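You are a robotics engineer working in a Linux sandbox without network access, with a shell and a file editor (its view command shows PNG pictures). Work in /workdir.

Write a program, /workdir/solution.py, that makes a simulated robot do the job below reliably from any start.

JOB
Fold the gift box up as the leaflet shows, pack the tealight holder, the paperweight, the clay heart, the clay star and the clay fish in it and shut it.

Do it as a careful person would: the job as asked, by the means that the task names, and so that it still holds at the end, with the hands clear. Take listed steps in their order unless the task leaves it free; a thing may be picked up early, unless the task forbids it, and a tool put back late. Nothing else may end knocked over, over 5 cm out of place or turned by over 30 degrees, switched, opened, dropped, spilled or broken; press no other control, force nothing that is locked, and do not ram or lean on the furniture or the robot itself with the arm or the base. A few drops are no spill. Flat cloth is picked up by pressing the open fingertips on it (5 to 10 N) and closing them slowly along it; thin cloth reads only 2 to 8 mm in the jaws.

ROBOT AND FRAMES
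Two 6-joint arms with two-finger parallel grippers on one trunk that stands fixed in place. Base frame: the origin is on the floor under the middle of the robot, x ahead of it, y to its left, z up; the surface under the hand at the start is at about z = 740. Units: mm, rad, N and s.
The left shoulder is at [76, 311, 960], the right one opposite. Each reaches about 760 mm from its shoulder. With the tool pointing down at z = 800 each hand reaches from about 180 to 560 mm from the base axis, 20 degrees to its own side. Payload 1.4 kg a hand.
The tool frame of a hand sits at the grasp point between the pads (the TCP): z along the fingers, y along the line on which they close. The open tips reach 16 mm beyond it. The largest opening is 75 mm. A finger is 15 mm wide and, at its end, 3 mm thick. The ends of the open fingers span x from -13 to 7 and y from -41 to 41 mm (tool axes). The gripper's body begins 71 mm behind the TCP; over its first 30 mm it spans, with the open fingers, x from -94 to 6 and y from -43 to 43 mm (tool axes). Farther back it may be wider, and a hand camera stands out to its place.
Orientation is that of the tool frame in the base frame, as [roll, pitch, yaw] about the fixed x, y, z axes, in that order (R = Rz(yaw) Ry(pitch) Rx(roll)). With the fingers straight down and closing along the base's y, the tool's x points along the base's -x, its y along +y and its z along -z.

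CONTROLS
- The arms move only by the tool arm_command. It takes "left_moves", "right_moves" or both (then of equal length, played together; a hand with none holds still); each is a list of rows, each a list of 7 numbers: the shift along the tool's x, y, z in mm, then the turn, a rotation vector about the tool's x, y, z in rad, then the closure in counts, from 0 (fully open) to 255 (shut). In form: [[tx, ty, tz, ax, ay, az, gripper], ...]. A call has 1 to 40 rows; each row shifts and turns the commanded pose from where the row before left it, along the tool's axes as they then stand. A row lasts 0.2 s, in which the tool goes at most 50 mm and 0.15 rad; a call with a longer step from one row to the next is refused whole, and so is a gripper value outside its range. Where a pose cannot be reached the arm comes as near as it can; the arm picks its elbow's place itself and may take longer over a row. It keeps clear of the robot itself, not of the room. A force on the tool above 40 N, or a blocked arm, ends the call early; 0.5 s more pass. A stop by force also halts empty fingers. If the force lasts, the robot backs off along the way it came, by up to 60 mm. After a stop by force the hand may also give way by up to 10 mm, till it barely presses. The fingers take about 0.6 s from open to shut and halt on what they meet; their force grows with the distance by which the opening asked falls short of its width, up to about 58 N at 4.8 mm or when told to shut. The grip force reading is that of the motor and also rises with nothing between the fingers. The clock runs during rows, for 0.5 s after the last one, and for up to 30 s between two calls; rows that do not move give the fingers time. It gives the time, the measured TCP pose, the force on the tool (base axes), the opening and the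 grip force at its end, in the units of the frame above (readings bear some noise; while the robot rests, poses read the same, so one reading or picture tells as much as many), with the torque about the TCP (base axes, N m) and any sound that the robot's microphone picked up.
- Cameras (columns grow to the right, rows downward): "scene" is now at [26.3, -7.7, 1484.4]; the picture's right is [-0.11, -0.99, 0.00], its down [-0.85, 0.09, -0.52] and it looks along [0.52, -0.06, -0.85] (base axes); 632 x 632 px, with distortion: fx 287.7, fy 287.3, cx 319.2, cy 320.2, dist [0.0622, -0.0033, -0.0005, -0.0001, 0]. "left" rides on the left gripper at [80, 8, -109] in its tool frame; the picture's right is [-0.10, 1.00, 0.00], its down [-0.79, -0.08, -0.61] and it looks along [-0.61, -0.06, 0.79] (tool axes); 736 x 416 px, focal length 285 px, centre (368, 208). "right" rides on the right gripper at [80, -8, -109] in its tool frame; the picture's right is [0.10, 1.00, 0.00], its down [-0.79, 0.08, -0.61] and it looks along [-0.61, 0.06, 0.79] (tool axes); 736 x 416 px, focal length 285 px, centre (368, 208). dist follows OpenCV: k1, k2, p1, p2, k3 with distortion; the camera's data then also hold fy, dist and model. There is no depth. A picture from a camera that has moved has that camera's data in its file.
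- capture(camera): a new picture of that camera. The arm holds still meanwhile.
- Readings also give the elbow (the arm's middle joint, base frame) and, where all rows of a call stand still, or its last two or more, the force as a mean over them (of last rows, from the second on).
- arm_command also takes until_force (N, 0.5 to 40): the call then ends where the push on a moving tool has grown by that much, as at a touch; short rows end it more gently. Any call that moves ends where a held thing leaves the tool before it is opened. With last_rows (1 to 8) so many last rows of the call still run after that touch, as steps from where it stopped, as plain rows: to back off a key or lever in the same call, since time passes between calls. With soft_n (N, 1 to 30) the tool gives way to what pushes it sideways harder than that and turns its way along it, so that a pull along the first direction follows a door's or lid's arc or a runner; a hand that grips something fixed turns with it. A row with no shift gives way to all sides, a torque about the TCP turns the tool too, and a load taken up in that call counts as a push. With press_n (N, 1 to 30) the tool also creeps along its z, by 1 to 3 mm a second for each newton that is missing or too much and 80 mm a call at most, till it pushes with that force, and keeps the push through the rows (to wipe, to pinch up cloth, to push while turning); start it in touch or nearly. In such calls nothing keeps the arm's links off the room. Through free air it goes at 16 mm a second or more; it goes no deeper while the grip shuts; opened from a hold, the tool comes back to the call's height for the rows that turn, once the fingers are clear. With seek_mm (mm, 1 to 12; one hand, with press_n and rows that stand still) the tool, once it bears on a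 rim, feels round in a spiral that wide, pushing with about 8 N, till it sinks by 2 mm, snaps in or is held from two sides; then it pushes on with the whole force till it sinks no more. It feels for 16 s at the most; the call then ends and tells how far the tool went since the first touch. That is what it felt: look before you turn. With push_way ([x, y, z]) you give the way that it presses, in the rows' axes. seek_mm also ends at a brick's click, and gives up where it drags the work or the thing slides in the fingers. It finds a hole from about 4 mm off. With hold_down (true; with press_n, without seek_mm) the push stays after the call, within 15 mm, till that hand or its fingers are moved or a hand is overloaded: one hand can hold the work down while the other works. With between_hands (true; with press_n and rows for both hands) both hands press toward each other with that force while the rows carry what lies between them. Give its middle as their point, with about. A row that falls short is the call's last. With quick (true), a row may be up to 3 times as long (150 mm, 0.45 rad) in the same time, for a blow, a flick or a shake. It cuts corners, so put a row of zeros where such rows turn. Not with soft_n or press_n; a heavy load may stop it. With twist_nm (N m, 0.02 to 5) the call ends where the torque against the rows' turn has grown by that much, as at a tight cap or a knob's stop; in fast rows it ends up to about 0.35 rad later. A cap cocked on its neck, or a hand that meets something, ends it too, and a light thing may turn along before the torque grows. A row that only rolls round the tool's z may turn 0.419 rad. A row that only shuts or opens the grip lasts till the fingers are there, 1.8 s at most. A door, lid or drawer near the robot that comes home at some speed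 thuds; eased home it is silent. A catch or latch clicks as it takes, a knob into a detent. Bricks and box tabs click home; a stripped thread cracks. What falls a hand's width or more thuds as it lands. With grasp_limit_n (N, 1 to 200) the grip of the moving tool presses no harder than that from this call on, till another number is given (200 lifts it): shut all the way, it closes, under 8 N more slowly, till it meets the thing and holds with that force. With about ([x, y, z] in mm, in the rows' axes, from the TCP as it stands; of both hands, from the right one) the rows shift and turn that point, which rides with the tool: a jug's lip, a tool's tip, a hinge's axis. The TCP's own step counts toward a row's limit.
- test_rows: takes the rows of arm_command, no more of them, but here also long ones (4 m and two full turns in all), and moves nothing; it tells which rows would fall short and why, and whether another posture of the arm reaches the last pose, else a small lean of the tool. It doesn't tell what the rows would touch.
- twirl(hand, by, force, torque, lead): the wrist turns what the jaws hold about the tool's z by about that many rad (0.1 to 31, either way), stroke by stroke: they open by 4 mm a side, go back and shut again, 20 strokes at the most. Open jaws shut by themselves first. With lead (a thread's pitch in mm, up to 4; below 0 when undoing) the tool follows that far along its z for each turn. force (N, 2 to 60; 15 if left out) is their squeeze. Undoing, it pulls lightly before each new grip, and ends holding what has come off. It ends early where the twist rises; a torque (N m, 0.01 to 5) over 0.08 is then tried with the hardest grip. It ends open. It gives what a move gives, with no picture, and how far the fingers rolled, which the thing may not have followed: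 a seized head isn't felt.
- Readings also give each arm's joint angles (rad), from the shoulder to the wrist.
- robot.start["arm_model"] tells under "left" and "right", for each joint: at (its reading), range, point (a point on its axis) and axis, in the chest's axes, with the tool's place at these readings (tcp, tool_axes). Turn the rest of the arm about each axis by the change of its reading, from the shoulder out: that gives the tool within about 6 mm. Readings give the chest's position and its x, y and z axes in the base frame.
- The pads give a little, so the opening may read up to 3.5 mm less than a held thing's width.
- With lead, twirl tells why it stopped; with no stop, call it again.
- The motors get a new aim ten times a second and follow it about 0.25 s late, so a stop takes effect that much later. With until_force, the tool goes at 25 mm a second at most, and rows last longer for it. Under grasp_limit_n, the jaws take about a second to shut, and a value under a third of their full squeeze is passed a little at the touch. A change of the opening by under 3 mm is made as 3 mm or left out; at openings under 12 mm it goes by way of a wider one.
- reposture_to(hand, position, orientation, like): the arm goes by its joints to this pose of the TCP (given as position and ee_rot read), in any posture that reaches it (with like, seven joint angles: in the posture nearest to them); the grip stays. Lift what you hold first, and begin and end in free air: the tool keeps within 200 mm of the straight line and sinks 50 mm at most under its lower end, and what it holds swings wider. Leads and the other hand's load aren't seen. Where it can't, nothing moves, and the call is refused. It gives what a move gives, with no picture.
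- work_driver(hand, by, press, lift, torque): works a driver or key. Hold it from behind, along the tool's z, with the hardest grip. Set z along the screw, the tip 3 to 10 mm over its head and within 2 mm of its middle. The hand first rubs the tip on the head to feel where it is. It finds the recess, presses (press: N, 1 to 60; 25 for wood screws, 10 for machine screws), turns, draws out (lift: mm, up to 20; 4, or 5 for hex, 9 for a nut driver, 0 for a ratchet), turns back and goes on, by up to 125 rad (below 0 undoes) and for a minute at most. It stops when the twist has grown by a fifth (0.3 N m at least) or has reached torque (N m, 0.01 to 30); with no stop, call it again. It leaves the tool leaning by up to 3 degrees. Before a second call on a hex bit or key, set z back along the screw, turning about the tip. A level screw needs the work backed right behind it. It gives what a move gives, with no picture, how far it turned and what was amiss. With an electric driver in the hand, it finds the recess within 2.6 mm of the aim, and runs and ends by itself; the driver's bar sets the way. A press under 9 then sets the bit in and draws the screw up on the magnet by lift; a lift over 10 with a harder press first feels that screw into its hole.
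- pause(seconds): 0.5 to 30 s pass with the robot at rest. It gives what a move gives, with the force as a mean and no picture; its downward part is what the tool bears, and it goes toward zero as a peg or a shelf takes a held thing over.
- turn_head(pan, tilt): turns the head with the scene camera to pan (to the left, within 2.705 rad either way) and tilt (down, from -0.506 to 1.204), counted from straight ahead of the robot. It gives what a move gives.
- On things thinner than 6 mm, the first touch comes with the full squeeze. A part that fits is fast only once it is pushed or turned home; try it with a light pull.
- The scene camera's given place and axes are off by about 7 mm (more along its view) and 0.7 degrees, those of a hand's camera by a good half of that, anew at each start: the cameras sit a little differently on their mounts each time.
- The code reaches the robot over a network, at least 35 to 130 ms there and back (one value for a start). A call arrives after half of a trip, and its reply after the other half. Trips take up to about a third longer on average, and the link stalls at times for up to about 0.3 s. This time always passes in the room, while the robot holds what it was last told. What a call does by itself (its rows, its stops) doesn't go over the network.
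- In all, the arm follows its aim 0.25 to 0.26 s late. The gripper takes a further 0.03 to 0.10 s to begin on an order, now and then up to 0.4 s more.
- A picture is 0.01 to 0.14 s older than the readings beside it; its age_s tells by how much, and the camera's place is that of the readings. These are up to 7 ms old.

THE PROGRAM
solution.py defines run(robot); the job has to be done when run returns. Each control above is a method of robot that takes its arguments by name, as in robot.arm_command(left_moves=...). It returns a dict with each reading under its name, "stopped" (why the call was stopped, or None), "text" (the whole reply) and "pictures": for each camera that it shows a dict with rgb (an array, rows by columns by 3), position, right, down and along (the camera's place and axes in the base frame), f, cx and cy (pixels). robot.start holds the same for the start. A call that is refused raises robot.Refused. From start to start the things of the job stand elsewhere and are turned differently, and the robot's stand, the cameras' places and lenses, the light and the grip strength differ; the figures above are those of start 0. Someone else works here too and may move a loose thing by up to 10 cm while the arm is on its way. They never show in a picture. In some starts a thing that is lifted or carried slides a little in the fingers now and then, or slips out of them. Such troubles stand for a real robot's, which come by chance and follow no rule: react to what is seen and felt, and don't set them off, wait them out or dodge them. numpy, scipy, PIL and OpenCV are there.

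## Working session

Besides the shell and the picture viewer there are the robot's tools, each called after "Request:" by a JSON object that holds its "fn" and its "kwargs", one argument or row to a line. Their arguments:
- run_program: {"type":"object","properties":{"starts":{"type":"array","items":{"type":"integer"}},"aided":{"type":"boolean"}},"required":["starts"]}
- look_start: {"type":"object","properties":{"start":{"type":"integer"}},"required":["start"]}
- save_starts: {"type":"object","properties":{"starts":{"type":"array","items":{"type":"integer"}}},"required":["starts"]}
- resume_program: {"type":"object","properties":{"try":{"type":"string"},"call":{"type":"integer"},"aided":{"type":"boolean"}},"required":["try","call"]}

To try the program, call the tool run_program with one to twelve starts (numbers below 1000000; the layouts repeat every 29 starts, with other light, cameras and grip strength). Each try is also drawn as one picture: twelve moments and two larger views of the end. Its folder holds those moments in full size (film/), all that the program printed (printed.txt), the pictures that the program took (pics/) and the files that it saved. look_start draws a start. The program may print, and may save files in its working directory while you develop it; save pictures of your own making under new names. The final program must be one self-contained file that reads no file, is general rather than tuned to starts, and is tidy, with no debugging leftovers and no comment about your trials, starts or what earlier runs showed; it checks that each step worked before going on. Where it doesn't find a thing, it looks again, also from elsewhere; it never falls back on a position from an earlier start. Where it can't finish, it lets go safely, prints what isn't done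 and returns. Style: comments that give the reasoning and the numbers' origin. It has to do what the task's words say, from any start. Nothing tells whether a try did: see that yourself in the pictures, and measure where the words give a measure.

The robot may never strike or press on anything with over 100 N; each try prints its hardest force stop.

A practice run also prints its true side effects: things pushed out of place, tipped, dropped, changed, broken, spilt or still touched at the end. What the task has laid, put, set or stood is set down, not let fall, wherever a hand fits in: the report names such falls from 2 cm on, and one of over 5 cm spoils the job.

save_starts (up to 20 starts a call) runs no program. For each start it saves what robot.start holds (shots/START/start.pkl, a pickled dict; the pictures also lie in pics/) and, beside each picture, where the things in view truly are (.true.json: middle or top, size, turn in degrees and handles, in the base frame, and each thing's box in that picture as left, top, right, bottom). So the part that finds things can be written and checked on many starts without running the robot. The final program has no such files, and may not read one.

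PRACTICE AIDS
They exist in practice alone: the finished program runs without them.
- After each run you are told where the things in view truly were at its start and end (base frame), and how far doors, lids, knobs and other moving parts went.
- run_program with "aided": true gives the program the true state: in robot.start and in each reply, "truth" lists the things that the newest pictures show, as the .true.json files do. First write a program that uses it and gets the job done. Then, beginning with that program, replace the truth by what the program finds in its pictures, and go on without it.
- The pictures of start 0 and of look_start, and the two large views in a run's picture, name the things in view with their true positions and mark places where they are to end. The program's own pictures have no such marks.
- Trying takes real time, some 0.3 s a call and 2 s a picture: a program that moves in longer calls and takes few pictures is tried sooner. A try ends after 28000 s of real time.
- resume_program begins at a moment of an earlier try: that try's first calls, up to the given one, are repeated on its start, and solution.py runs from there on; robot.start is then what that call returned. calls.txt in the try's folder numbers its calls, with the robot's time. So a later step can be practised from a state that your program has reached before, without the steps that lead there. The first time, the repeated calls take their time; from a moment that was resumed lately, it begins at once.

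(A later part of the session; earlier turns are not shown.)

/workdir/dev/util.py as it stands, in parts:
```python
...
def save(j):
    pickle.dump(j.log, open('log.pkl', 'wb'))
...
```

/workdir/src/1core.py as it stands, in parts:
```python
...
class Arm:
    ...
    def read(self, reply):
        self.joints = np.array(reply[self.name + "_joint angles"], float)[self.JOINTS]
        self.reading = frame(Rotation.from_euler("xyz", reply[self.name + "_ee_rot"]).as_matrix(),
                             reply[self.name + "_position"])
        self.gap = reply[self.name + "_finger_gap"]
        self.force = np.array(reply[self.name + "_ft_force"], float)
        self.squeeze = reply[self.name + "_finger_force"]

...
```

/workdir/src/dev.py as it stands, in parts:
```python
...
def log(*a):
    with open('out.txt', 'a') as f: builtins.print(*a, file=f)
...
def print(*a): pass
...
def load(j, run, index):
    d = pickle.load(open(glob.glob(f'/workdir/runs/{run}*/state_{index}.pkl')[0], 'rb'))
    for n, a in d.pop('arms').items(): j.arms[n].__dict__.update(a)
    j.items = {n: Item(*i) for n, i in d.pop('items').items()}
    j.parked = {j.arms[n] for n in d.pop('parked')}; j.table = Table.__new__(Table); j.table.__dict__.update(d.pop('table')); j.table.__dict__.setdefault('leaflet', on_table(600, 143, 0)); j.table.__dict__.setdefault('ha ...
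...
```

```bash
cd /workdir && cat src/3station.py src/7main.py src/dev.py
```

```text
# ------------------------------------------------- moving about and looking

def tip_of(axes, toward, opening):
    """The lowest corner (tool axes) of the fingertip that lies toward that direction."""
    x = np.interp(axes[2, 0], [-.05, .05], [TIP_FRONT, TIP_BACK])
    return np.array([x, np.sign(axes[:, 1] @ toward) * opening / 2, TIP_Z])


def raised(aim, height):
    return Aim(frame(origin=height * UP) @ aim.pose, aim.opening)


def as_balls(points, radius):
    return np.c_[points, np.full(len(points), radius)]


# One way to do a step: the mm that it has to spare, how well it is liked, the arm, and its lists of Aims.
Plan = namedtuple("Plan", "margin score arm parts")


class Station(Rig):
    """Knows where the table, the box and the items are, and takes the hands among them."""

    def __init__(self, robot):
        super().__init__(robot)
        self.box, self.table, self.scene_camera = np.eye(4), None, None
        self.angles, self.misfit = dict.fromkeys(PANELS, 0.0), 0.0
        self.items, self.casts = {}, {}
        self.parked = set()

    def put(self, axes, place, opening=0.0, toward=(0, 0, 0), force=(0, 0, 0)):
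        """The Aim that has one fingertip at a place, pushing with a force (all in the box frame)."""
        tip, turned = axes @ tip_of(axes, np.array(toward, float), opening), self.box[:3, :3]
        return Aim(self.box @ frame(axes, place - tip), opening, np.r_[turned @ force, turned @ np.cross(tip, force)])

    def card_balls(self, folds={}):
        points = rims(self.angles | folds)
        return as_balls(carry(self.box, points[points[:, 2] > 8]), 2)

    def margin(self, arm, aims):
        """The mm by which Aims keep clear of the arm's limits, of the robot's front and of the leaflet."""
        least, joints = np.inf, None
        for aim in aims:
            joints, miss = arm.solve(aim.pose, joints, aim.push)
            if miss > .5:
                return -10 - miss
            least = min(least, arm.room(joints), arm.room(arm.wound(joints, aim.push)),
                        self.table.off_leaflet(arm.balls(joints, aim.opening)))
        return least

    def rate(self, arm, parts, dislike=0.0):
        """A Plan from lists of Aims. More than 20 mm to spare is no better than 20."""
        margin = self.margin(arm, [aim for part in parts for aim in part[:-1:3] + part[-1:]])
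        return Plan(margin, min(margin, 20) - dislike, arm, parts)

    def swept(self, arm, aims, commanded=False):
        """Balls that cover the arm at all the Aims, or where its commands then are."""
        balls, joints = [], None
        for aim in aims:
            joints = arm.solve(aim.pose, joints)[0]
            balls.append(arm.balls(joints, aim.opening, aim.push if commanded else None))
        return np.vstack(balls or np.zeros((1, 0, 4)))

    def route(self, arm, goal, loaded=False):
        """Rows to an Aim by way of the joints, which never meet a limit so. The shoulder lifts the hand
        and its load over the items (20 mm high) and over the card that stands."""
        self.parked.discard(arm)
        first, last, card = arm.aim_joints, arm.solve(goal.pose)[0], self.card_balls()
        path = np.linspace(first, last, int(np.abs(last - first).max() / .08) + 2)
        load = np.array([(x, y, 8) for x in (-22, 22) for y in (-18, 18)] if loaded else np.zeros((0, 3)))

        def lifted(joints, lift):
            return np.clip(joints + [0, -lift, 0, lift, 0, 0], *(arm.limits + [.03, -.03]).T)

        def clear(joints):
            balls = np.vstack([arm.balls(joints, max(goal.opening, arm.opening)), as_balls(carry(arm.true_pose(joints), load), 9)])
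            return (balls[:, 2] - balls[:, 3]).min() > TABLE + 28 and apart(balls, card) > 15

        def in_reach(joints):
            """Draws the hand back from the leaflet, or takes it out from the robot's front, by the elbow."""
            for _ in range(12):
                way = int(self.table is not None and self.table.off_leaflet(arm.balls(joints, OPEN)) < 8) - int(arm.off_front(joints) < 2.5)
                if way == 0:
                    break
                joints = np.clip(joints + way * np.array([0, -.03, .05, -.02, 0, 0]), *(arm.limits + [.03, -.03]).T)
            return joints

        path = [first] + [in_reach(joints) for joints in path[1:-1]] + [last]
        lifts = maximum_filter1d([next((lift for lift in np.arange(0, .7, .025) if clear(lifted(joints, lift))), .7)
                                  for joints in path], 5)
        poses = [arm.true_pose(lifted(joints, lift)) for joints, lift in zip(path, lifts)]
        return self.track(arm, [Aim(poses[0])] + [Aim(pose, goal.opening) for pose in poses[1:] + [goal.pose]], 25 if loaded else 35)

    def travel(self, arm, goal, loaded=False):
        """Takes a hand through free air to an Aim."""
        self.play({arm: self.route(arm, goal, loaded)}, carrying=loaded)
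        note(self, "hover", arm, goal)  # DEV

    def travel_together(self, goals, **options):
        """Takes the hands to their Aims. Where their ways come close, one sets off later."""
        routes = {arm: self.route(arm, goal) for arm, goal in goals.items()}
        if len(routes) == 2:
            first, second = ([self.swept(arm, [aim]) for aim in route] for arm, route in routes.items())
            room, rows = np.array([[apart(a, b) for b in second] for a in first]), np.arange(-60, 60)
            delay = max(range(-len(second), len(first)), key=lambda delay: -abs(delay) / 4 + min(
                25, room[np.clip(rows, 0, len(first) - 1), np.clip(rows - delay, 0, len(second) - 1)].min()))
            routes = {arm: route[:1] * wait + route for (arm, route), wait in zip(routes.items(), (-delay, delay))}
        self.play(routes, **options)

    @staticmethod
    def rest(arm):
        """Up and out to the side, clear of the box and of the scene camera's view."""
        return frame(stance(180 + 30 * arm.side), [290, 500 * arm.side, TABLE + 200])

    def park(self, *arms):
        arms = [arm for arm in arms or self.arms.values() if arm not in self.parked]
        if arms:
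            self.travel_together({arm: Aim(self.rest(arm), arm.opening) for arm in arms}, grasp_limit_n=200)
            self.parked.update(arms)

    def let_go(self, arm):
        """Eases a push off, then lifts the hand from where it has got to."""
        above = max(0, arm.pose[2, 3] - arm.aim[2, 3])
        self.move(arm, [raised(Aim(arm.aim), above + height) for height in (4, 34)], 14)

    def back_out(self, arm):
        """Eases a push off, opens jaws that hold something, and draws the hand back and up."""
        gripping = arm.squeeze > 2 and arm.opening > 0 or 1 < arm.gap > arm.opening + 1
        here = Aim(arm.pose, min(OPEN, arm.gap + 16) if gripping else arm.opening)
        back = Aim(here.pose @ frame(origin=[0, 0, -12]), here.opening)
        self.move(arm, [here] * 4 + [back, raised(back, 45)], 12)
        arm.settle()

    def retreat(self):
        """After a trouble the hands go to rest; the one that holds the box down lets go last.
        Where they are in each other's way, they take turns."""
        arms = sorted(set(self.arms.values()) - self.parked, key=lambda arm: (norm(arm.push[:3]), arm.name))
        self.unsure.update(arms)
        for step in [partial(self.back_out, arm) for arm in arms] \
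                + [partial(self.park, *arms) for arms in ((), [self.right], [self.left], [self.right])]:
            try:
                step()
            except Trouble as trouble:
                print(f"While the hands backed out: {trouble}")

    def regain(self):
        """Rows only tell changes, so an arm that a stop has left unsure is given its resting pose anew."""
        for arm in sorted(self.unsure, key=lambda arm: arm.name):
            joints = arm.solve(self.rest(arm))[0]
            pose = arm.chain(joints)[0]
            try:
                self.take(self.robot.reposture_to(hand=arm.name, position=pose[:3, 3].tolist(), like=np.insert(joints, 2, 0).tolist(),
                                                  orientation=Rotation.from_matrix(pose[:3, :3]).as_euler("xyz").tolist()))
            except self.robot.Refused as refusal:
                print(f"The {arm.name} hand cannot go to rest: {refusal}")
                continue
            arm.command, arm.aim, arm.aim_joints, arm.push = pose, self.rest(arm), joints, np.zeros(6)
            self.parked.add(arm)
            self.unsure.remove(arm)

    def safely(self, action):
        """Whether an action went without trouble. If not, the hands are back at rest."""
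        try:
            action()
            return True
        except Trouble as trouble:
            print(f"Trouble: {trouble}")
            log("TROUBLE", trouble)  # DEV
            self.retreat()
            self.regain()
            return False

    def survey(self):
        """Finds the flat blank. The head then stays as it is, so the scene camera's pose stays known."""
        self.safely(self.park)
        for pan, tilt in ((0, 1.0), (0, .85), (.25, 1.0), (-.25, 1.0)):
            self.take(self.robot.turn_head(pan=pan, tilt=tilt))
            view = View(self.picture("scene"))
            found = find_blank(view)
            if found:
                self.box, self.scene_camera = found
                self.casts["scene"] = np.median(table_tints(view, inv(self.box) @ self.scene_camera), 0)
                view = View(view.picture, self.scene_camera, self.casts["scene"])
                self.table = Table(view, self.box)
                self.spot_items(view)
                return
        raise Trouble("the flat blank is not in sight")

    def view(self, arm=None):
        """A new picture from a hand's camera, or from the scene camera."""
        name, camera = (arm.name, arm.pose @ arm.mount) if arm else ("scene", self.scene_camera)
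        return View(self.picture(name), camera, self.casts[name])

    def on_floor(self, point):
        return np.all(np.abs(carry(inv(self.box), point)[:2]) < [SIDE_X, WALL_Y])

    def find(self, view, name, near=None):
        """An item on the table or on the box's floor; with `near`, within 130 mm of that place."""
        def allowed(middle):
            return self.table.inside(middle) > -15 and self.table.off_leaflet(as_balls([middle], 0)) > -15 \
                and (near is None or norm((middle - near)[:2]) < 130)

        item = find_item(view, name, allowed)
        x, y, _ = carry(inv(self.box), item.middle) if item else (999, 0, 0)
        return find_item(view, name, allowed, TABLE + CARD) if abs(x) < SIDE_X and LID_END < y < WALL_Y else item

    def spot_items(self, view):
        self.items = {name: item for name in ITEMS if (item := self.find(view, name))}

    def look(self, guesses=({},)):
        """Parks the hands and finds the box, the folds that the guesses name, and the items."""
        self.park()
        view = self.view()
        for _ in range(3):
            before, tracker = self.box, Tracker(view, self.box, self.table.backdrop)
            self.box, angles = tracker.fit(self.box, self.angles, guesses)
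            if norm((self.box - before)[:3, 3]) < 30:
                break
        self.angles, self.misfit = angles, tracker.misfit(self.box, angles)
        self.spot_items(view)
        seen(self, list(guesses[0]), self.misfit)  # DEV

    def box_moved(self):
        """Someone may have moved the box while the hands were on their way."""
        misfit = Tracker(self.view(), self.box, self.table.backdrop).misfit(self.box, self.angles)
        if misfit > .02: log("   misfit", round(misfit, 3))  # DEV
        return misfit > .07

    def check_box(self):
        if self.box_moved():
            raise Trouble("the box is no longer where it was")

    def viewpoints(self, arm):
        """Postures over the blank that differ as much as they can, in the order of a short tour."""
        s, postures = arm.side, []
        for facing in np.arange(180 - 120, 180 + 121, 30):
            for lean_x, lean_y in ((0, 0), (-25, 0), (0, 30 * s), (-20, 38 * s), (10, 15 * s), (-10, -15 * s)):
                for target, height in (((-30, 60 * s - 40), 110), ((30, 130 * s - 70), 90), ((20, -30), 140), ((-60, -110 * s - 30), 100)):
                    axes = self.box[:3, :3] @ stance(facing, lean_x, lean_y)
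                    # The target lies a little beyond the fingertips in the picture.
                    sight, camera = axes @ [-.42, 0, .91], axes @ arm.given_mount[:3, 3]
                    spot = carry(self.box, [*target, 0])
                    pose = frame(axes, spot + sight * (height + camera[2]) / sight[2] - camera)
                    if sight[2] < -.6 and self.margin(arm, [Aim(pose, OPEN)]) > 22:
                        postures.append(arm.solve(pose)[0])
        joints = np.array(postures) * [2, 2, 1.5, 1.5, 2, .8]
        chosen = [int(norm(joints - joints.mean(0), axis=1).argmin())]
        while len(chosen) < 10:
            chosen.append(int(norm(joints[:, None] - joints[chosen], axis=2).min(1).argmax()))
        tour = [chosen.pop(0)]
        while chosen:
            tour.append(chosen.pop(int(norm(joints[chosen] - joints[tour[-1]], axis=1).argmin())))
        return [postures[i] for i in tour]

    def calibrate(self, arm):
        """The readings are off by degrees, but the blank's outline tells the hand camera's true pose."""
        sightings, views, tints = [], [], []
        for posture in self.viewpoints(arm):
            if not self.safely(partial(self.travel, arm, Aim(arm.true_pose(posture), OPEN))):
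                continue
            view = View(self.picture(arm.name))
            guess = inv(self.box) @ arm.pose @ arm.mount
            camera, weight, count, scatter = search_outline(view, guess, 9 if len(sightings) < 1 else 4.5)
            log(arm.name, count, round(scatter, 2), (camera[:3, 3] - guess[:3, 3]).round(1))  # DEV
            views.append(view)
            if count >= 70 and scatter < .35:
                sightings.append(Sighting(arm, self.box @ camera, weight))
                tints.extend(table_tints(view, camera))
                fit_arm(arm, sightings)
        misses = fit_arm(arm, sightings, views[0], finger_edges(views, arm.given_mount, OPEN))
        log(misses.round(1), np.degrees(arm.fix[:6]).round(1), arm.fix[6:9].round(1), arm.fix[12:15].round(1))  # DEV
        self.safely(self.park)
        if np.sum(misses < 3) < 5:
            raise Trouble(f"the {arm.name} hand's camera does not make out the blank")
        self.casts[arm.name] = np.median(tints, 0)


def run(robot):
    job = Job(robot)
    steps = job.steps()
    for index, (name, step) in enumerate(steps):
        try:
            step()
        except Exception as trouble:      # whatever the cause, the hands have to let go
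            job.retreat()
            print(f"Gave up: {trouble}. Not done: " + "; ".join(name for name, _ in steps[index:]) + ".")
            return
    print("The box is folded, packed and shut.")


import pickle, glob, os, builtins, time, traceback
np.set_printoptions(precision=1, suppress=True, linewidth=170)
LOG = []
def log(*a):
    with open('out.txt', 'a') as f: builtins.print(*a, file=f)
LONG = {'right side': 'near side', 'left side': 'far side', 'right front ear': 'near front ear', 'left front ear': 'far front ear', 'right back ear': 'near back ear', 'left back ear': 'far back ear', 'front wall': 'front', 'wall top': 'top', 'inner wall': 'inner', 'back wall': 'back', 'lid': 'lid', 'lid flap': 'flap', 'right lid wing': 'near wing', 'left lid wing': 'far wing'}
def print(*a): pass
def ab(n): return ''.join(w[0] for w in n.split()) if ' ' in n else n
def th_of(reply): return {t['name']: t for t in reply.get('truth', [])}
def ang(reply): return {LONG[k[9:]]: t['now'] for k, t in th_of(reply).items() if 'now' in t}
def keep(j, camera, reply):
    j.shot = reply
    LOG.append((camera, dict(box=j.box, angles=dict(j.angles), cam=j.scene_camera, state={a.name: (a.pose @ a.mount) for a in j.arms.values()}), reply))
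def true_box(j, reply):
    b = th_of(reply).get('gift box')
    if not b: return ''
    if not hasattr(j, 'off'): j.off = j.box[:2, 3] - b['centre'][:2]
    return f"err {j.box[:2, 3] - j.off - b['centre'][:2]} {(np.degrees(yaw_of(j.box)) - b['yaw']) % 360 - 180:.1f}" + (f" tilt {b['tilt']}" if b['tilt'] else '')
def true_item(j, name):
    t = th_of(j.shot).get(name)
    return t and hasattr(j, 'off') and f"err {j.items[name].middle[:2] - j.off - t['centre'][:2]}"
def seen(j, loose, misfit):
    A = ang(j.shot)
    log(f" look {j.reply['time']:.0f} box {j.box[:2, 3]} {np.degrees(yaw_of(j.box)):.1f}", true_box(j, j.shot), f"fit {misfit:.3f}", *[f"{ab(n)}={j.angles[n]:.0f}({A.get(n, '')})" for n in loose], 'no:' + ','.join(n[-5:] for n in ITEMS if n not in j.items) if len(j.items) < 5 else '')
def changes(j):
    A = ang(j.reply); old = getattr(j, 'last_ang', {}); j.last_ang = {**old, **A}
    return ' '.join(f"{ab(n)}={v}" for n, v in A.items() if abs(v - old.get(n, 0)) > 1.5)
def note(j, what, arm, aim, extra=None, tilt=False):
    A = ang(j.reply); old = getattr(j, 'last_ang', {}); j.last_ang = {**old, **A}
    miss = arm.miss(aim) @ j.box[:3, :3]
    if what == 'hover' and norm(miss) < 6: return
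    log(f"    {what} {arm.name[0]} miss {miss}", '' if extra is None else f"x {extra @ j.box[:3, :3]}", f"gap {arm.gap} {arm.squeeze}", f"tilt {np.degrees(turn_of(aim.pose[:3, :3] @ arm.pose[:3, :3].T)) @ j.box[:3, :3]}" if tilt else '', *[f"{ab(n)}={v}" for n, v in A.items() if abs(v - old.get(n, 0)) > 1.5], true_box(j, j.reply) if what in ('tuck', 'dwelt', 'met', 'pushed', 'home') else '', f"y {j.box[1, 3]:.0f}" if what in ('tuck', 'home') else '', reach_of(j) if what in ('tuck', 'met') and j.angles['back'] > 20 else '')
def reach_of(j):
    A = j.last_ang; p, on, inn = underside('flap', 0, back=A['back'], lid=A['lid'], flap=A['flap']); d = carry(inv(j.box) @ j.left.pose, tip_of(j.left.pose[:3, :3], j.box[:3, 1], j.left.gap)) - p
    return f"r {d @ on:.0f} in {d @ inn:.1f}"
class Counting:
    def __init__(s, robot): s.r = robot; s.n = 0; s.start = robot.start; s.Refused = robot.Refused
    def __getattr__(s, k):
        f = getattr(s.r, k)
        def g(*a, **kw):
            s.n += 1; return f(*a, **kw)
        return g
def mark(j, index):
    d = {k: v for k, v in j.__dict__.items() if k not in ('robot', 'reply', 'shot', 'left', 'right', 'arms', 'parked', 'table', 'items')}
    d.update(items={n: tuple(i) for n, i in j.items.items()}, arms={n: a.__dict__ for n, a in j.arms.items()}, parked=[a.name for a in j.parked], table=j.table and j.table.__dict__, calls=j.robot.n)
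    pickle.dump(d, open(f'state_{index}.pkl', 'wb'))
def load(j, run, index):
    d = pickle.load(open(glob.glob(f'/workdir/runs/{run}*/state_{index}.pkl')[0], 'rb'))
    for n, a in d.pop('arms').items(): j.arms[n].__dict__.update(a)
    j.items = {n: Item(*i) for n, i in d.pop('items').items()}
    j.parked = {j.arms[n] for n in d.pop('parked')}; j.table = Table.__new__(Table); j.table.__dict__.update(d.pop('table')); j.table.__dict__.setdefault('leaflet', on_table(600, 143, 0)); j.table.__dict__.setdefault('half_width', 212); j.robot.n = d.pop('calls'); j.__dict__.update(d)
def run(robot):
    j = Job(Counting(robot)); steps = j.steps(); t0 = time.time()
    if FROM:
        hits = [d for d in glob.glob(f'/workdir/runs/{FROM[0]}*') for m in re.finditer(rf'== {FROM[1]} .*call \d+, (\d+) s', open(d + '/out.txt').read()) if abs(int(m[1]) - robot.start['time']) < 4]
        log('from', hits); load(j, os.path.basename(hits[0]), FROM[1])
    try:
        for index, (name, step) in list(enumerate(steps))[FROM[1] if FROM else 0:UPTO]:
            mark(j, index); log(f"== {index} {name} (call {j.robot.n}, {j.reply['time']:.0f} s, real {time.time() - t0:.0f}, near {getattr(j, 'nearest', 0):.0f})"); j.nearest = 999
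            step()
        mark(j, index + 1); log(f"== DONE call {j.robot.n} real {time.time() - t0:.0f}")
    except Exception as e:
        log('== FAILED', repr(e) if isinstance(e, Trouble) else traceback.format_exc()[-900:])
    pickle.dump(LOG, open('log.pkl', 'wb'))
```

```bash
cd /workdir && cat src/6lid.py; cat dev/s; grep -h "down" runs/084*/out.txt 2>/dev/null | head -5; ls | head -40
```

```text
# -------------------------------------------------------------------- the lid

class Job(Folder):
    def touch(self, axes, place, force=(0, 0, 0), opening=0.0):
        """The Aim that has the point between the fingertips at a place."""
        return pushing(Aim(self.box @ frame(axes, place - axes @ TIP), opening), self.box[:3, :3] @ force)

    def lid_push(self, first, last):
        """Aims that come from behind and push the lid on; the angles are those of back wall and lid together."""
        axes, lid = stance(180, -15, -40), min(self.angles["lid"], first)

        def aim(total, off=0):
            back = min(total - lid, 90)
            if total < 58:
                # The lid still overhangs, so its end rides on the finger's side.
                point, _, inward = underside("lid", LID, back=back, lid=total - back)
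                point, reach = point + 24 * axes[:, 2] - 6 * axes[:, 1], LID
            else:
                # The fingertip moves toward the crease to leave the lid's end to the other hand.
                reach = np.interp(total, [95, 125], [140, 100])
                point, _, inward = underside("lid", reach, back=back, lid=total - back)
                point = point - 1.5 * inward
            return self.touch(axes, point - off * FRONT, (off == 0) * MOMENT / reach * inward)

        return [aim(first, 60), aim(first, 25)], [aim(total) for total in np.linspace(first, last, int((last - first) / 9) + 2)]

    def wall_hold(self):
        """The left hand's Aims above and on the front wall's top, where it holds the box down clear of the items."""
        axes, top = stance(180, 0, 45), np.array([0, 80.5, 54])
        return [self.touch(axes, top + 12 * UP), self.touch(axes, top, -14 * UP)]

    def back_plans(self):
        """The jaws take the flap flat and hoist the lid by it; then the fingertips can push from behind."""
        def aim(back, flap, opening, off=0):
            point, onward, inward = underside("flap", 20, back=back, flap=flap)
            axes = about("x", 90 - back - max(flap, 60)) @ stance(180, -25)
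            return self.touch(axes, point + CARD / 2 * inward + off * onward, opening=opening)

        rest = self.angles["flap"]
        take = [aim(0, rest, 50, 45), aim(0, rest, 50), aim(0, rest, 25)] + [aim(0, 60, 0)] * 4
        hoist = [aim(back, 60, 0) for back in np.linspace(6, 50, 8)]
        drop = [aim(24, 60, 0), aim(24, 60, 50), aim(24, 60, 50), aim(24, 60, 50, 45)]
        near, push = self.lid_push(max(17, self.angles["back"] + self.angles["lid"]), 108)
        leave = [Aim(aim.pose, 0) for aim in sum(self.lid_push(55, 108), [])[::-1]]
        plan = self.rate(self.right, [near] * int(self.angles["back"] > 12) + [take, hoist, drop, near, push, leave])
        # Once the lid is up, the box cannot be slid any more; so there has to be room to shut it, too.
        yield plan._replace(margin=min(plan.margin, self.rate(self.right, self.lid_push(108, 140)).margin, self.choose(self.tuck_plans)[0]))

    def raise_back(self, attempt):
        arm, holder, (*_, take, hoist, drop, near, push, leave) = self.begin(self.back_plans)
        above, hold = self.wall_hold()
        self.travel(holder, above)
        self.press(holder, hold)
        if self.angles["back"] <= 12:
            self.move(arm, take[1:], 12, grasp_limit_n=30)
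            self.move(arm, hoist, 12)
            self.wait(3)
            self.move(arm, drop, 14)
            self.angles.update(back=14, lid=4)
            self.travel(arm, near[0])
        self.move(arm, near[1:], 14)
        self.move(arm, push, 10)
        self.wait(3)
        note(self, "pushed", arm, push[-1])  # DEV
        self.move(arm, leave, 20)
        self.angles.update(back=42, lid=6)
        self.let_go(holder)

    def straddle(self, lean, lid, flap, off=0.0):
        """The Aim that has one fingertip on the flap, with the push that both creases take, and the
        other just over the lid, so that the lid cannot slip up and away. The first fingertip starts
        near the flap's edge, for it slides toward the crease as the flap bends; its pad gives by 2 mm."""
        reach = np.interp(flap, [55, 90], [35, 27])
        upper, _, down = underside("lid", LID - 20, back=90, lid=lid)
        lower, onward, inward = underside("flap", reach, back=90, lid=lid, flap=flap)
        upper, lower = upper - np.interp(flap, [50, 90], [9, 4]) * down, lower + 2 * inward
        axes = stance(180, 0, np.degrees(np.arctan2(upper[2] - lower[2], lower[1] - upper[1]))) @ about("y", lean)
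        push = MOMENT / reach * np.clip((flap - 45) / 70, 0, 1)
        drag = (.7 * MOMENT - push * (reach + LID * np.cos(np.radians(flap)))) / (LID * np.sin(np.radians(flap)))
        return self.put(axes, lower - off * axes[:, 2], norm(lower - upper), FRONT, (off == 0) * (push * inward + drag * onward))

    def tuck_plans(self):
        """The left hand's part in shutting the lid. The flap's edge comes level with the front wall when the lid is
        at 74 degrees, and clears it when bent by 97. It is bent a little farther only, to keep the spring that holds the lid shut."""
        flap, bend = np.clip(self.angles["flap"], 40, 70), 106
        # High up, the hand reaches far only with its wrist leaning toward the robot.
        for lean in (0, -12, -24):
            hold, hover = self.wall_hold(), self.straddle(lean, 49, flap, 25)
            rise = [self.touch(stance(180, 0, 45), [0, 125, 74]), self.touch(stance(180, lean, 25), [0, 140, 174], opening=hover.opening), hover]
            meet = [self.straddle(lean, 49, flap), self.straddle(lean, 57, flap + 8)]
            tuck = [self.straddle(lean, lid, angle) for lid, angle in (
                (61, max(64, flap + 14)), (63, 79), (65, 90), (67, bend - 3), (70, bend), (73, bend), (76, bend), (79, bend - 2))]

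            def flush(lid, lean_y):
                """The hand turns about its fingertip on the lid until the other one clears the front wall."""
                point = underside("lid", LID - 20, back=90, lid=lid)[0]
                return self.put(stance(180, 0, lean_y) @ about("y", lean), point, tuck[-1].opening, -FRONT, -3 * UP)

            home = [flush(*row) for row in ((80, 45), (80, 20), (81, -8), (86, -8), (90, -8))]
            yield self.rate(self.left, [hold, rise[:2], rise[2:], meet, tuck, home], abs(lean) / 3)

    def shut_lid(self):
        """The right hand pushes the lid over while the left holds the front wall. The left then takes the lid
        over by its flap, and the right backs the box up while the flap is bent in behind the front wall."""
        left, right = self.left, self.right
        hold, rise, hover, meet, tuck, home = self.choose(self.tuck_plans)[1][0].parts
        near, push = self.lid_push(max(50, self.angles["back"] + self.angles["lid"]), 140)
        self.travel_together({left: hold[0], right: near[0]})
        self.check_box()
        self.press(left, hold[1])
        self.move(right, near[1:], 14)
        self.move(right, push, 10)
        note(self, "pushed", right, push[-1])  # DEV
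        self.move(left, [raised(hold[1], 5)] + rise + hover, 16)
        self.move(left, meet, 7)
        note(self, "met", left, meet[-1])  # DEV
        planned, behind, wall = self.box, stance(180, -15, -40), np.array([0, -90, 47.])
        backing = self.touch(behind, wall)
        self.move(right, [self.touch(behind, np.array(place)) for place in ([0, -60, 135.], [0, -115, 90.], wall - 25 * FRONT)]
                  + [pushing(backing, 1.5 * self.box[:3, 1])], 14)

        def backed(aim, step):
            """The right hand meets the left one's push, and tells where the box has got to."""
            push = max(1, -aim.push[:3] @ self.box[:3, 1])
            self.play({left: self.track(left, aim, step), right: self.track(right, pushing(backing, push * self.box[:3, 1]), step)})
            self.box = self.box @ frame(origin=(carry(inv(self.box) @ right.pose, TIP)[1] - wall[1]) * FRONT)

        def followed(aim, inward=0):
            return aim._replace(pose=self.box @ frame(origin=-inward * FRONT) @ inv(planned) @ aim.pose)

        extra, inward = np.zeros(3), 0
        for aim in tuck:
            while True:
                backed(pushing(followed(aim, inward), extra), 4)
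                extra = np.clip(left.make_up(extra, followed(aim, inward), 20, np.diag([0, 1, 1])), [0, -6, -2], [0, 3, 2])
                note(self, "tuck", left, followed(aim, inward), extra)  # DEV
                if left.miss(aim)[2] > -5:
                    break
                # The hand does not sink: the flap's edge stands on the front wall, and is pushed on until it drops in.
                inward += 1.5
                if inward > 15:
                    raise Trouble("the flap does not go in")
        backed(followed(home[0]), 6)
        note(self, "home", left, followed(home[0]))  # DEV
        self.move(left, [followed(aim) for aim in home[1:-1]], 5)
        note(self, "home", left, followed(home[-2]))  # DEV
        self.press_home(followed(home[-1]))
        self.move(right, self.touch(behind, wall + [0, -25, 20]), 10)
        self.let_go(left)

    def press_home(self, flush):
        """The wings and the flap rub, so the push grows until the lid is level with the walls."""
        for force in (0, 2, 4, 6, 8, 11):
            self.move(self.left, [pushing(flush, -force * UP)] * 3, 5)
            note(self, "home", self.left, flush)  # DEV
            if self.left.miss(flush)[2] > -1:
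                break
        self.wait(3)
        self.angles.update(back=88, lid=92, flap=88)

    def press_lid(self):
        flush = self.choose(self.tuck_plans)[1][0].parts[-1][-1]
        self.travel(self.left, raised(flush, 60))
        self.check_box()
        self.move(self.left, Aim(flush.pose), 6)
        self.press_home(flush)
        self.let_go(self.left)

    def shut(self):
        def total():
            return self.angles["back"] + self.angles["lid"]

        def action(attempt):
            if total() > 160:
                self.press_lid()
            elif self.angles["lid"] < 40:
                self.shut_lid()
            else:
                raise Trouble("the lid has sprung open")

        ajar = [{"back": back, "lid": lid, "flap": flap} for back, lid in (
            (0, 0), (14, 4), (28, 5), (40, 7), (6, 32), (48, 20), (48, 34), (48, 52), (70, 55), (85, 65), (88, 78)) for flap in (20, 55)]
        self.achieve("fold the back wall up", lambda attempt: self.angles["back"] > 25, self.raise_back, ajar[:12])
        self.achieve("shut the lid", lambda attempt: self.angles["back"] > 80 and total() > 177.5 and self.misfit < .015,
                     action, ajar[6:] + [{"back": 88, "lid": 92, "flap": 88}])

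    def steps(self):
        """The leaflet's steps in their order. Its last two bring the lid over the box and shut it,
        so the items go in before them."""
        steps = [("find the blank", self.survey)]
        steps += [(f"find the {arm.name} arm's errors", partial(self.calibrate, arm)) for arm in self.arms.values()]
        steps += [("look at the blank", self.look), ("slide the blank into reach", self.centre)]
        steps += [(f"fold the {name} up", partial(self.fold_up, name, 150, 76)) for name in ("near side", "far side")]
        steps += [(f"fold the {side} {end} ear in", partial(self.fold_ear, f"{side} {end} ear"))
                  for end in ("front", "back") for side in ("near", "far")]
        steps += [("roll the front wall", self.fold_front)]
        # The wings lean in, so that they find their way; the flap stays springy, so that it holds the lid shut.
        steps += [(f"fold the {name} up", partial(self.fold_up, name, angle, enough))
                  for name, angle, enough in (("far wing", 158, 88), ("near wing", 158, 86), ("flap", 95, 35))]
        steps += [(f"pack the {name}", partial(self.pack, name)) for name in ITEMS]
        return steps + [("shut the box", self.shut)]
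#!/usr/bin/env python
"""s RUN: one summary per start"""
import sys, glob, re
for d in sorted(glob.glob(f'/workdir/runs/{sys.argv[1]}*'), key=lambda d: int(d.split('start')[1])):
    try: L = open(d + '/out.txt').read().split('\n')
    except OSError: print(d, 'no log'); continue
    out, step, looks, times = [], None, {}, ''
    for l in L:
        m = re.match(r'== (\d+) .*call (\d+), (\d+) s, real (\d+), near (-?\d+)', l)
        if m:
            if int(m[5]) < 0: out.append(f'{step}:near{m[5]}')
            step = int(m[1]); looks[step] = 0; times = f'{m[3]}s/{m[4]}r'
        elif l.startswith(' look'):
            looks[step] += 1
            e = re.search(r'err \[ *(-?[\d.]+) +(-?[\d.]+) *\] (-?[\d.]+)', l)
            if e and (max(abs(float(e[1])), abs(float(e[2]))) > 3 or abs(float(e[3])) > 2.5): out.append(f'{step}:err{e[1]},{e[2]},{e[3]}')
        elif l.startswith('TROUBLE'): out.append(f'{step}:T[{l[8:48]}]')
        elif '!! miss' in l: out.append(f'{step}:miss')
        elif 'thud' in l: out.append(f'{step}:thud')
        elif 'left the tool' in l: out.append(f'{step}:left')
        elif l.startswith('== '): out.append(l[3:130])
    o = []
    for x in out:
        if o and o[-1][0] == x: o[-1][1] += 1
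        else: o.append([x, 1])
    usual = {3: 1, 4: 1, 5: 2, 6: 2, 11: 5, 12: 2, 13: 2, 14: 2, 20: 2}
    print(d.split('_')[-1], times, 'looks', ' '.join(f'{k}:{v}' for k, v in looks.items() if k > 2 and v != usual.get(k, 1)), '|', ' '.join(x + (f'x{n}' if n > 1 else '') for x, n in o[:14] + o[14:][-1:]))
  down 47.0 [-1.5  0.8  0. ]
  down 35.6 [ 2.7 -3.8 -0.3]
  down 54.4 [ 1.1  0.6 -0.2]
  down 47.0 [5.4 1.4 0.3]
  down 43.0 [-0.2 -0.4 -0.4]
dev
pics
runs
shots
solution.py
src
start0
tmp
```

```bash
cd /workdir && for f in runs/0[78]*/out.txt; do python - "$f" <<'E'
import sys,re
L=open(sys.argv[1]).read().split('\n')
for i,l in enumerate(L):
    if l.startswith('  down'):
        v=[float(x) for x in re.findall(r'-?[\d.]+',l.split('[')[1])]
        if v[2]<-4: print(sys.argv[1]); print('\n'.join(x[:190] for x in L[i-3:i+2]))
E
done; sed -n 1,60p src/2see.py | grep -n ITEMS; grep -n -A8 "^ITEMS" src/2see.py
```

```text
runs/078_start22/out.txt
== 18 pack the clay heart (call 394, 1081 s, real 1442, near 359)
  item clay heart left [205.  351.4 740. ] [ 0.5 -1.2  0. ] 1.04 46 10 [-0.1 -0.2 -1. ] err [-1.6  1.5]
  held 41.6 17.0 [-0.3  1.6 -4.2]
  down 41.6 [-3.1  3.1 -4.4]
 look 1114 box [364.4  15. ] 0.6 err [0.8 0.1] -0.4 fit 0.009 
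runs/079_start10/out.txt
 look 1112 box [410.6  17.2] 1.1 err [-0.1 -0.3] 1.1 fit 0.012 
  item tealight holder right [ 678.7 -292.2  740. ] [-2.8 -0.7  0. ] 1.11 56 25 [ 0.6 -0.  -0.8] err [ 2.  -0.6]
  held 54.1 19.8 [-1.5 -2.2 -2.6]
  down 54.1 [ 1.2  0.7 -7.3]
 look 1150 box [407.3  16.3] 0.8 err [-0.4 -0.2] 0.8 fit 0.012 
runs/080_start294/out.txt
== 19 pack the clay star (call 546, 1514 s, real 1982, near 421)
  item clay star left [636.2 495.5 740. ] [0.5 3.  0. ] 1.28 45 20 [ 0.5  0.2 -0.8] err [-1.8  0.9]
  held 46.1 16.7 [-2.2 -0.9 -3.1]
  down 45.4 [ 1.2 -2.  -4.4]
 look 1554 box [455.   38.3] 0.7 err [ 2.  -0.2] -0.3 fit 0.000 
runs/080_start300/out.txt
 look 1127 box [393.5  18.2] 1.2 err [-0.7 -0.7] 0.2 fit 0.000 
  item tealight holder right [ 670.8 -266.8  740. ] [-2.1  0.6  0. ] 1.05 56 19 [ 0.6  0.1 -0.8] err [-2.4 -1.7]
  held 53.5 19.5 [-2.3 -0.  -1.6]
  down 53.5 [ -6.6  -5.5 -16. ]
 look 1186 box [393.7  18.3] 1.1 err [-0.5 -0.6] 0.1 fit 0.002 
runs/080_start300/out.txt
== 18 pack the clay heart (call 429, 1226 s, real 1540, near 371)
  item clay heart left [352.4 376.6 740. ] [-0.2 -1.8  0. ] 1.11 43 40 [ 0.  0. -1.] err [ 2.2 -0.3]
  held 41.6 17.6 [ 1.1 -1.4 -1.8]
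  down 41.3 [ 1.6 -1.6 -5.4]
 look 1259 box [394.   18.3] 1.1 err [-0.1 -0.6] 0.1 fit 0.002 
runs/080_start309/out.txt
== 19 pack the clay star (call 420, 1198 s, real 1489, near 363)
  item clay star left [737.  269.4 740. ] [ 1.6 -0.8  0. ] 1.46 48 12 [ 0.7 -0.  -0.7] err [ 1.4 -1.4]
  held 46.0 16.2 [-2.3  2.2 -5.2]
  down 46.0 [ -2.5   0.1 -12.5]
 look 1243 box [380.1  13.2] 1.1 err [-0.4  0.4] 0.1 fit 0.000 
runs/084_start321/out.txt
  item clay star left [504.5 525.3 740. ] [ 1.9 -0.2  0. ] 1.15 47 20 [ 0.  0. -1.] err [-0.6 -3.3]
  item clay star left [505.2 524.6 740. ] [ 0.7 -0.7  0. ] 1.23 49 20 [ 0.  0. -1.] err [ 0.1 -4. ]
  held 46.2 18.4 [ 1.  -1.6 -3.9]
  down 46.2 [ 1.9 -2.1 -4.1]
 look 1355 box [399.9  22.8] -1.7 err [0.7 0.2] 0.3 fit 0.000 
runs/084_start327/out.txt
== 16 pack the tealight holder (call 415, 1186 s, real 1464, near 411)
  item tealight holder right [ 346.5 -410.7  740. ] [ 0.8 -0.1  0. ] 1.06 58 49 [ 0.  0. -1.] err [ 5.8 -1.9]
  held 53.2 16.7 [0.1 1.4 0.6]
  down 53.2 [ 0.5  1.5 -5.3]
 look 1219 box [387.3  20.4] -1.8 err [0.7 0.2] 0.2 fit 0.000 
runs/084_start332/out.txt
== 18 pack the clay heart (call 502, 1394 s, real 1701, near 363)
  item clay heart left [361.5 382.1 740. ] [ 0.1 -0.8  0. ] 1.09 45 38 [ 0.  0. -1.] err [ 1.1 -4.4]
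  held 40.5 16.6 [-0.1  0.2 -1.3]
  down 40.2 [ -1.8   0.3 -18.6]
 look 1425 box [393.3  20.8] -0.6 err [-0.1  0.3] -0.6 fit 0.000 
346:ITEMS = {"clay fish": (16, 1400), "tealight holder": (19, 2370), "paperweight": (18, 1880),
347-         "clay heart": (16, 1430), "clay star": (16, 1200)}
348-Item = namedtuple("Item", "middle footprint")
349-
350-
351-def find_item(view, name, allowed, level=TABLE):
352-    """An item's middle and footprint (points around that middle), or None. `allowed` tells where it can be.
353-    A picture shows an item's flanks too; its footprint is what its outline covers both low and high."""
354-    height, area = ITEMS[name]
```

```bash
cd /workdir && cat runs/084_start332/out.txt | sed -n '/== 15/,/== 20/p' | cut -c1-200; ls runs/084_start332 | head -50 | tr '\n' ' '; ls runs/084_start332/pics | tail -30 | tr '\n' ' '; sed -n 335,420p src/2see.py
```

```text
== 15 pack the clay fish (call 461, 1262 s, real 1538, near 36)
  item clay fish left [542.5 418.7 740. ] [-0.3 -1.8  0. ] 1.31 41 18 [ 0.  0. -1.] err [ 1.1 -1.8]
  item clay fish left [543.7 421.1 740. ] [1.2 2.4 0. ] 1.23 35 38 [ 0.2  0.2 -1. ] err [2.3 0.7]
  item clay fish left [543.9 419.8 740. ] [ 0.2 -1.4  0. ] 1.34 38 40 [ 0.3  0.2 -1. ] err [ 2.5 -0.7]
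  held 35.0 16.8 [-1.1  0.1 -2.8]
  down 35.0 [ 1.6 -2.  -2.6]
 look 1311 box [392.9  20.8] -0.5 err [-0.5  0.3] -0.5 fit 0.000 
== 16 pack the tealight holder (call 477, 1311 s, real 1591, near 376)
  item tealight holder right [ 609.  -290.4  740. ] [-0.4  1.4  0. ] 1.07 56 21 [ 0.6 -0.  -0.8] err [-1.3  0.1]
  held 53.5 17.0 [-4.3  0.1 -1.4]
  down 53.5 [-0.4  0.4 -2.4]
 look 1359 box [393.1  20.8] -0.5 err [-0.3  0.3] -0.5 fit 0.000 
== 17 pack the paperweight (call 489, 1359 s, real 1661, near 309)
  item paperweight right [ 391.4 -410.1  740. ] [0.3 1.1 0. ] 0.86 47 52 [ 0.  0. -1.] err [-2.   0.5]
  held 46.2 16.4 [-2.6 -0.2  0.2]
  down 46.2 [0.5 0.4 0. ]
 look 1394 box [393.1  20.9] -0.5 err [-0.3  0.4] -0.5 fit 0.000 
== 18 pack the clay heart (call 502, 1394 s, real 1701, near 363)
  item clay heart left [361.5 382.1 740. ] [ 0.1 -0.8  0. ] 1.09 45 38 [ 0.  0. -1.] err [ 1.1 -4.4]
  held 40.5 16.6 [-0.1  0.2 -1.3]
  down 40.2 [ -1.8   0.3 -18.6]
 look 1425 box [393.3  20.8] -0.6 err [-0.1  0.3] -0.6 fit 0.000 
== 19 pack the clay star (call 514, 1425 s, real 1738, near 384)
  item clay star left [435.2 349.5 740. ] [0.7 0.6 0. ] 1.21 47 53 [ 0.  0. -1.] err [-0.2 -3. ]
  held 49.8 16.7 [-1.1 -0.6 -1.8]
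  down 49.8 [ 3.3 -1.1 -1.5]
 look 1460 box [393.3  20.8] -0.6 err [-0.1  0.3] -0.6 fit 0.000 
== 20 shut the box (call 527, 1460 s, real 1776, near 397)
calls.txt film film.png log.pkl out.txt pics printed.txt solution.py state_0.pkl state_1.pkl state_10.pkl state_11.pkl state_12.pkl state_13.pkl state_14.pkl state_15.pkl state_16.pkl state_17.pkl state_18.pkl state_19.pkl state_2.pkl state_20.pkl state_21.pkl state_3.pkl state_4.pkl state_5.pkl state_6.pkl state_7.pkl state_8.pkl state_9.pkl 521_scene.json 521_scene.png 525_scene.json 525_scene.png 527_right.json 527_right.png 533_scene.json 533_scene.png 538_scene.json 538_scene.png 540_left.json 540_left.png 546_scene.json 546_scene.png 550_scene.json 550_scene.png 552_left.json 552_left.png 558_scene.json 558_scene.png 563_scene.json 563_scene.png 565_scene.json 565_scene.png 580_scene.json 580_scene.png 582_scene.json 582_scene.png 604_scene.json 604_scene.png     def inside(self, point):
        """How many mm a point lies within the table's edge."""
        return 3 * cv2.pointPolygonTest(self.rim, tuple(self.cells(point)), True)

    def off_leaflet(self, balls):
        """By how many mm balls stay before or beside the leaflet, which leans back by 30 degrees."""
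        x, y, z = carry(inv(self.leaflet), balls[:, :3]).T
        return (np.maximum(.46 * z - .89 * x, np.abs(y) - self.half_width) - balls[:, 3]).min()


# The items' heights (mm) and areas (square mm), in the order of packing.
ITEMS = {"clay fish": (16, 1400), "tealight holder": (19, 2370), "paperweight": (18, 1880),
         "clay heart": (16, 1430), "clay star": (16, 1200)}
Item = namedtuple("Item", "middle footprint")


def find_item(view, name, allowed, level=TABLE):
    """An item's middle and footprint (points around that middle), or None. `allowed` tells where it can be.
    A picture shows an item's flanks too; its footprint is what its outline covers both low and high."""
    height, area = ITEMS[name]
    mask = cv2.morphologyEx(view.shows[name].astype(np.uint8), cv2.MORPH_OPEN, np.ones((3, 3)))
    mask = cv2.morphologyEx(mask, cv2.MORPH_CLOSE, np.ones((3, 3)))
    cv2.drawContours(mask, cv2.findContours(mask, cv2.RETR_EXTERNAL, cv2.CHAIN_APPROX_SIMPLE)[0], -1, 1, -1)
    xs, ys = np.arange(120, 950, 1.5), np.arange(-750, 750, 1.5)
    low, high = (table_map(view, mask.astype(np.float32), xs, ys, level + share * height) > .5 for share in (.15, .85))
    count, parts, stats, middles = cv2.connectedComponentsWithStats((low & high).astype(np.uint8))
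    ring = np.array([42 * about("z", degrees)[:, 0] for degrees in range(0, 360, 10)])
    found, ground = [], (view.table | view.card).astype(np.float32)
    for i in range(1, count):
        middle = np.array([xs[0] + 1.5 * middles[i, 1], ys[0] + 1.5 * middles[i, 0], level])
        size = stats[i, 4] * 1.5 ** 2 / area
        # A gleam on the robot may have an item's colour, but no table or card around it.
        if .35 < size < 1.6 and max(stats[i, 2:4]) * 1.5 < 85 and allowed(middle) \
                and np.nan_to_num(sample(ground, view.pixels(middle + ring)[None])).mean() > .25:
            rows, columns = np.nonzero(parts == i)
            found.append((abs(np.log(size)), i, Item(middle, np.c_[xs[rows], ys[columns]] - middle[:2])))
    return min(found)[2] if found else None


class Tracker:
    """Finds the box's pose and folds by drawing it and comparing the drawing with a picture.
    The comparison is on brownness: none on the table, much on lying card, less on standing card."""

    FINE = 3         # the drawing's pixels to one of the picture

    def __init__(self, view, box, backdrop):
        self.view, self.backdrop = view, backdrop
        near = view.pixels(carry(box, [(x, y, z) for x in (-200, 200) for y in (-400, 250) for z in (0, 110)]))
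        self.corner = np.maximum(near.min(0).astype(int), 0)
        window = np.s_[self.corner[1]:int(near[:, 1].max()), self.corner[0]:int(near[:, 0].max())]
        card, table = view.card[window], view.table[window]
        self.seen = sum(weight * (image - np.median(image[table])) / (np.percentile(image[card], 70) - np.median(image[table]))
                        for weight, image in ((.6, view.brown[window]), (.4, view.warmth[window]))).astype(np.float32)
        # The robot, the items and the room say nothing about the box; the blurred rim of the card does.
        # The fish's blurred rim has the table's colour.
        fish = cv2.dilate(cv2.erode(view.shows["clay fish"][window].astype(np.uint8), np.ones((3, 3))), np.ones((11, 11)))
        self.known = (cv2.morphologyEx((card | table).astype(np.uint8), cv2.MORPH_CLOSE, np.ones((5, 5))) > fish) & backdrop[window]
        self.fine = cv2.resize(self.seen, None, fx=self.FINE, fy=self.FINE)

    @staticmethod
    def solids(angles):
        return [carry(panel_pose(name, angles), np.vstack([panel.corners + side * CARD / 2 * UP for side in (-1, 1)]))
                for name, panel in PANELS.items()]

    def paint(self, box, angles):
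        """A picture of panel numbers, and how bright each panel is likely to be."""
        labels, solids = np.zeros(self.fine.shape, np.uint8), [carry(box, solid) for solid in self.solids(angles)]
        eye, shades = self.view.camera[:3, 3], np.zeros(len(solids) + 1)
        # Seen from above, the higher panel hides the lower, and of two walls the nearer hides the farther.
        middles = np.array([solid.mean(0) for solid in solids])
        for i in np.argsort(middles[:, 2] - .04 * norm((middles - eye)[:, :2], axis=1)):
            at = (self.view.pixels(solids[i]) - self.corner + .5) * self.FINE - .5
            cv2.fillConvexPoly(labels, cv2.convexHull(np.round(at * 16).astype(np.int32)), int(i) + 1, shift=4)
            normal = unit(solids[i][len(solids[i]) // 2] - solids[i][0])
            shades[i + 1] = .6 + .4 * np.clip(normal[2] * np.sign(normal @ (eye - solids[i][0])), -.3, 1)
        return labels, shades

    def shrink(self, drawing):
        return cv2.resize(drawing.astype(np.float32), self.seen.shape[::-1], interpolation=cv2.INTER_AREA)

    def locate(self, box, angles):
        """The pose, within 160 mm and 36 degrees of the one given, at which the box's outline matches best."""
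        half, steps = 110, 4.0 * np.arange(-150, 151)
        xs, ys = box[0, 3] + steps, box[1, 3] + steps
        level = np.nan_to_num(table_map(self.view, (self.view.card.astype(np.float32) - self.view.table) * self.backdrop, xs, ys))
        shape, (column, row) = np.zeros(self.view.card.shape, np.float32), self.corner
```

```bash
cd /workdir && python - <<'E'
from PIL import Image
ims=[Image.open(f'runs/084_start332/pics/{n}_scene.png') for n in (538,546,558)]+[Image.open('runs/084_start332/pics/540_left.png')]
W=Image.new('RGB',(1500,500))
for i,im in enumerate(ims[:3]):
    W.paste(im.crop((230,230,410,410)).resize((500,500),Image.LANCZOS),(i*500,0))
W.save('tmp/v.png')
E
python - <<'E'
import pickle
L=pickle.load(open('/workdir/runs/084_start332/log.pkl','rb'))
for c,s,r in L[-16:-3]:
    if c=='scene':
        T={t['name']:t for t in r.get('truth',[])}
        print(round(r['time']),[(n[-5:],T[n]['centre'],T[n].get('tilt')) for n in T if n in('clay fish','clay heart','clay star')], [(k[9:],t['now']) for k,t in T.items() if 'now' in t and ('wing' in k or 'ear' in k or 'side' in k)])
E
```

```text
Traceback (most recent call last):
  File "<stdin>", line 6, in <module>
KeyError: 'time'
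```

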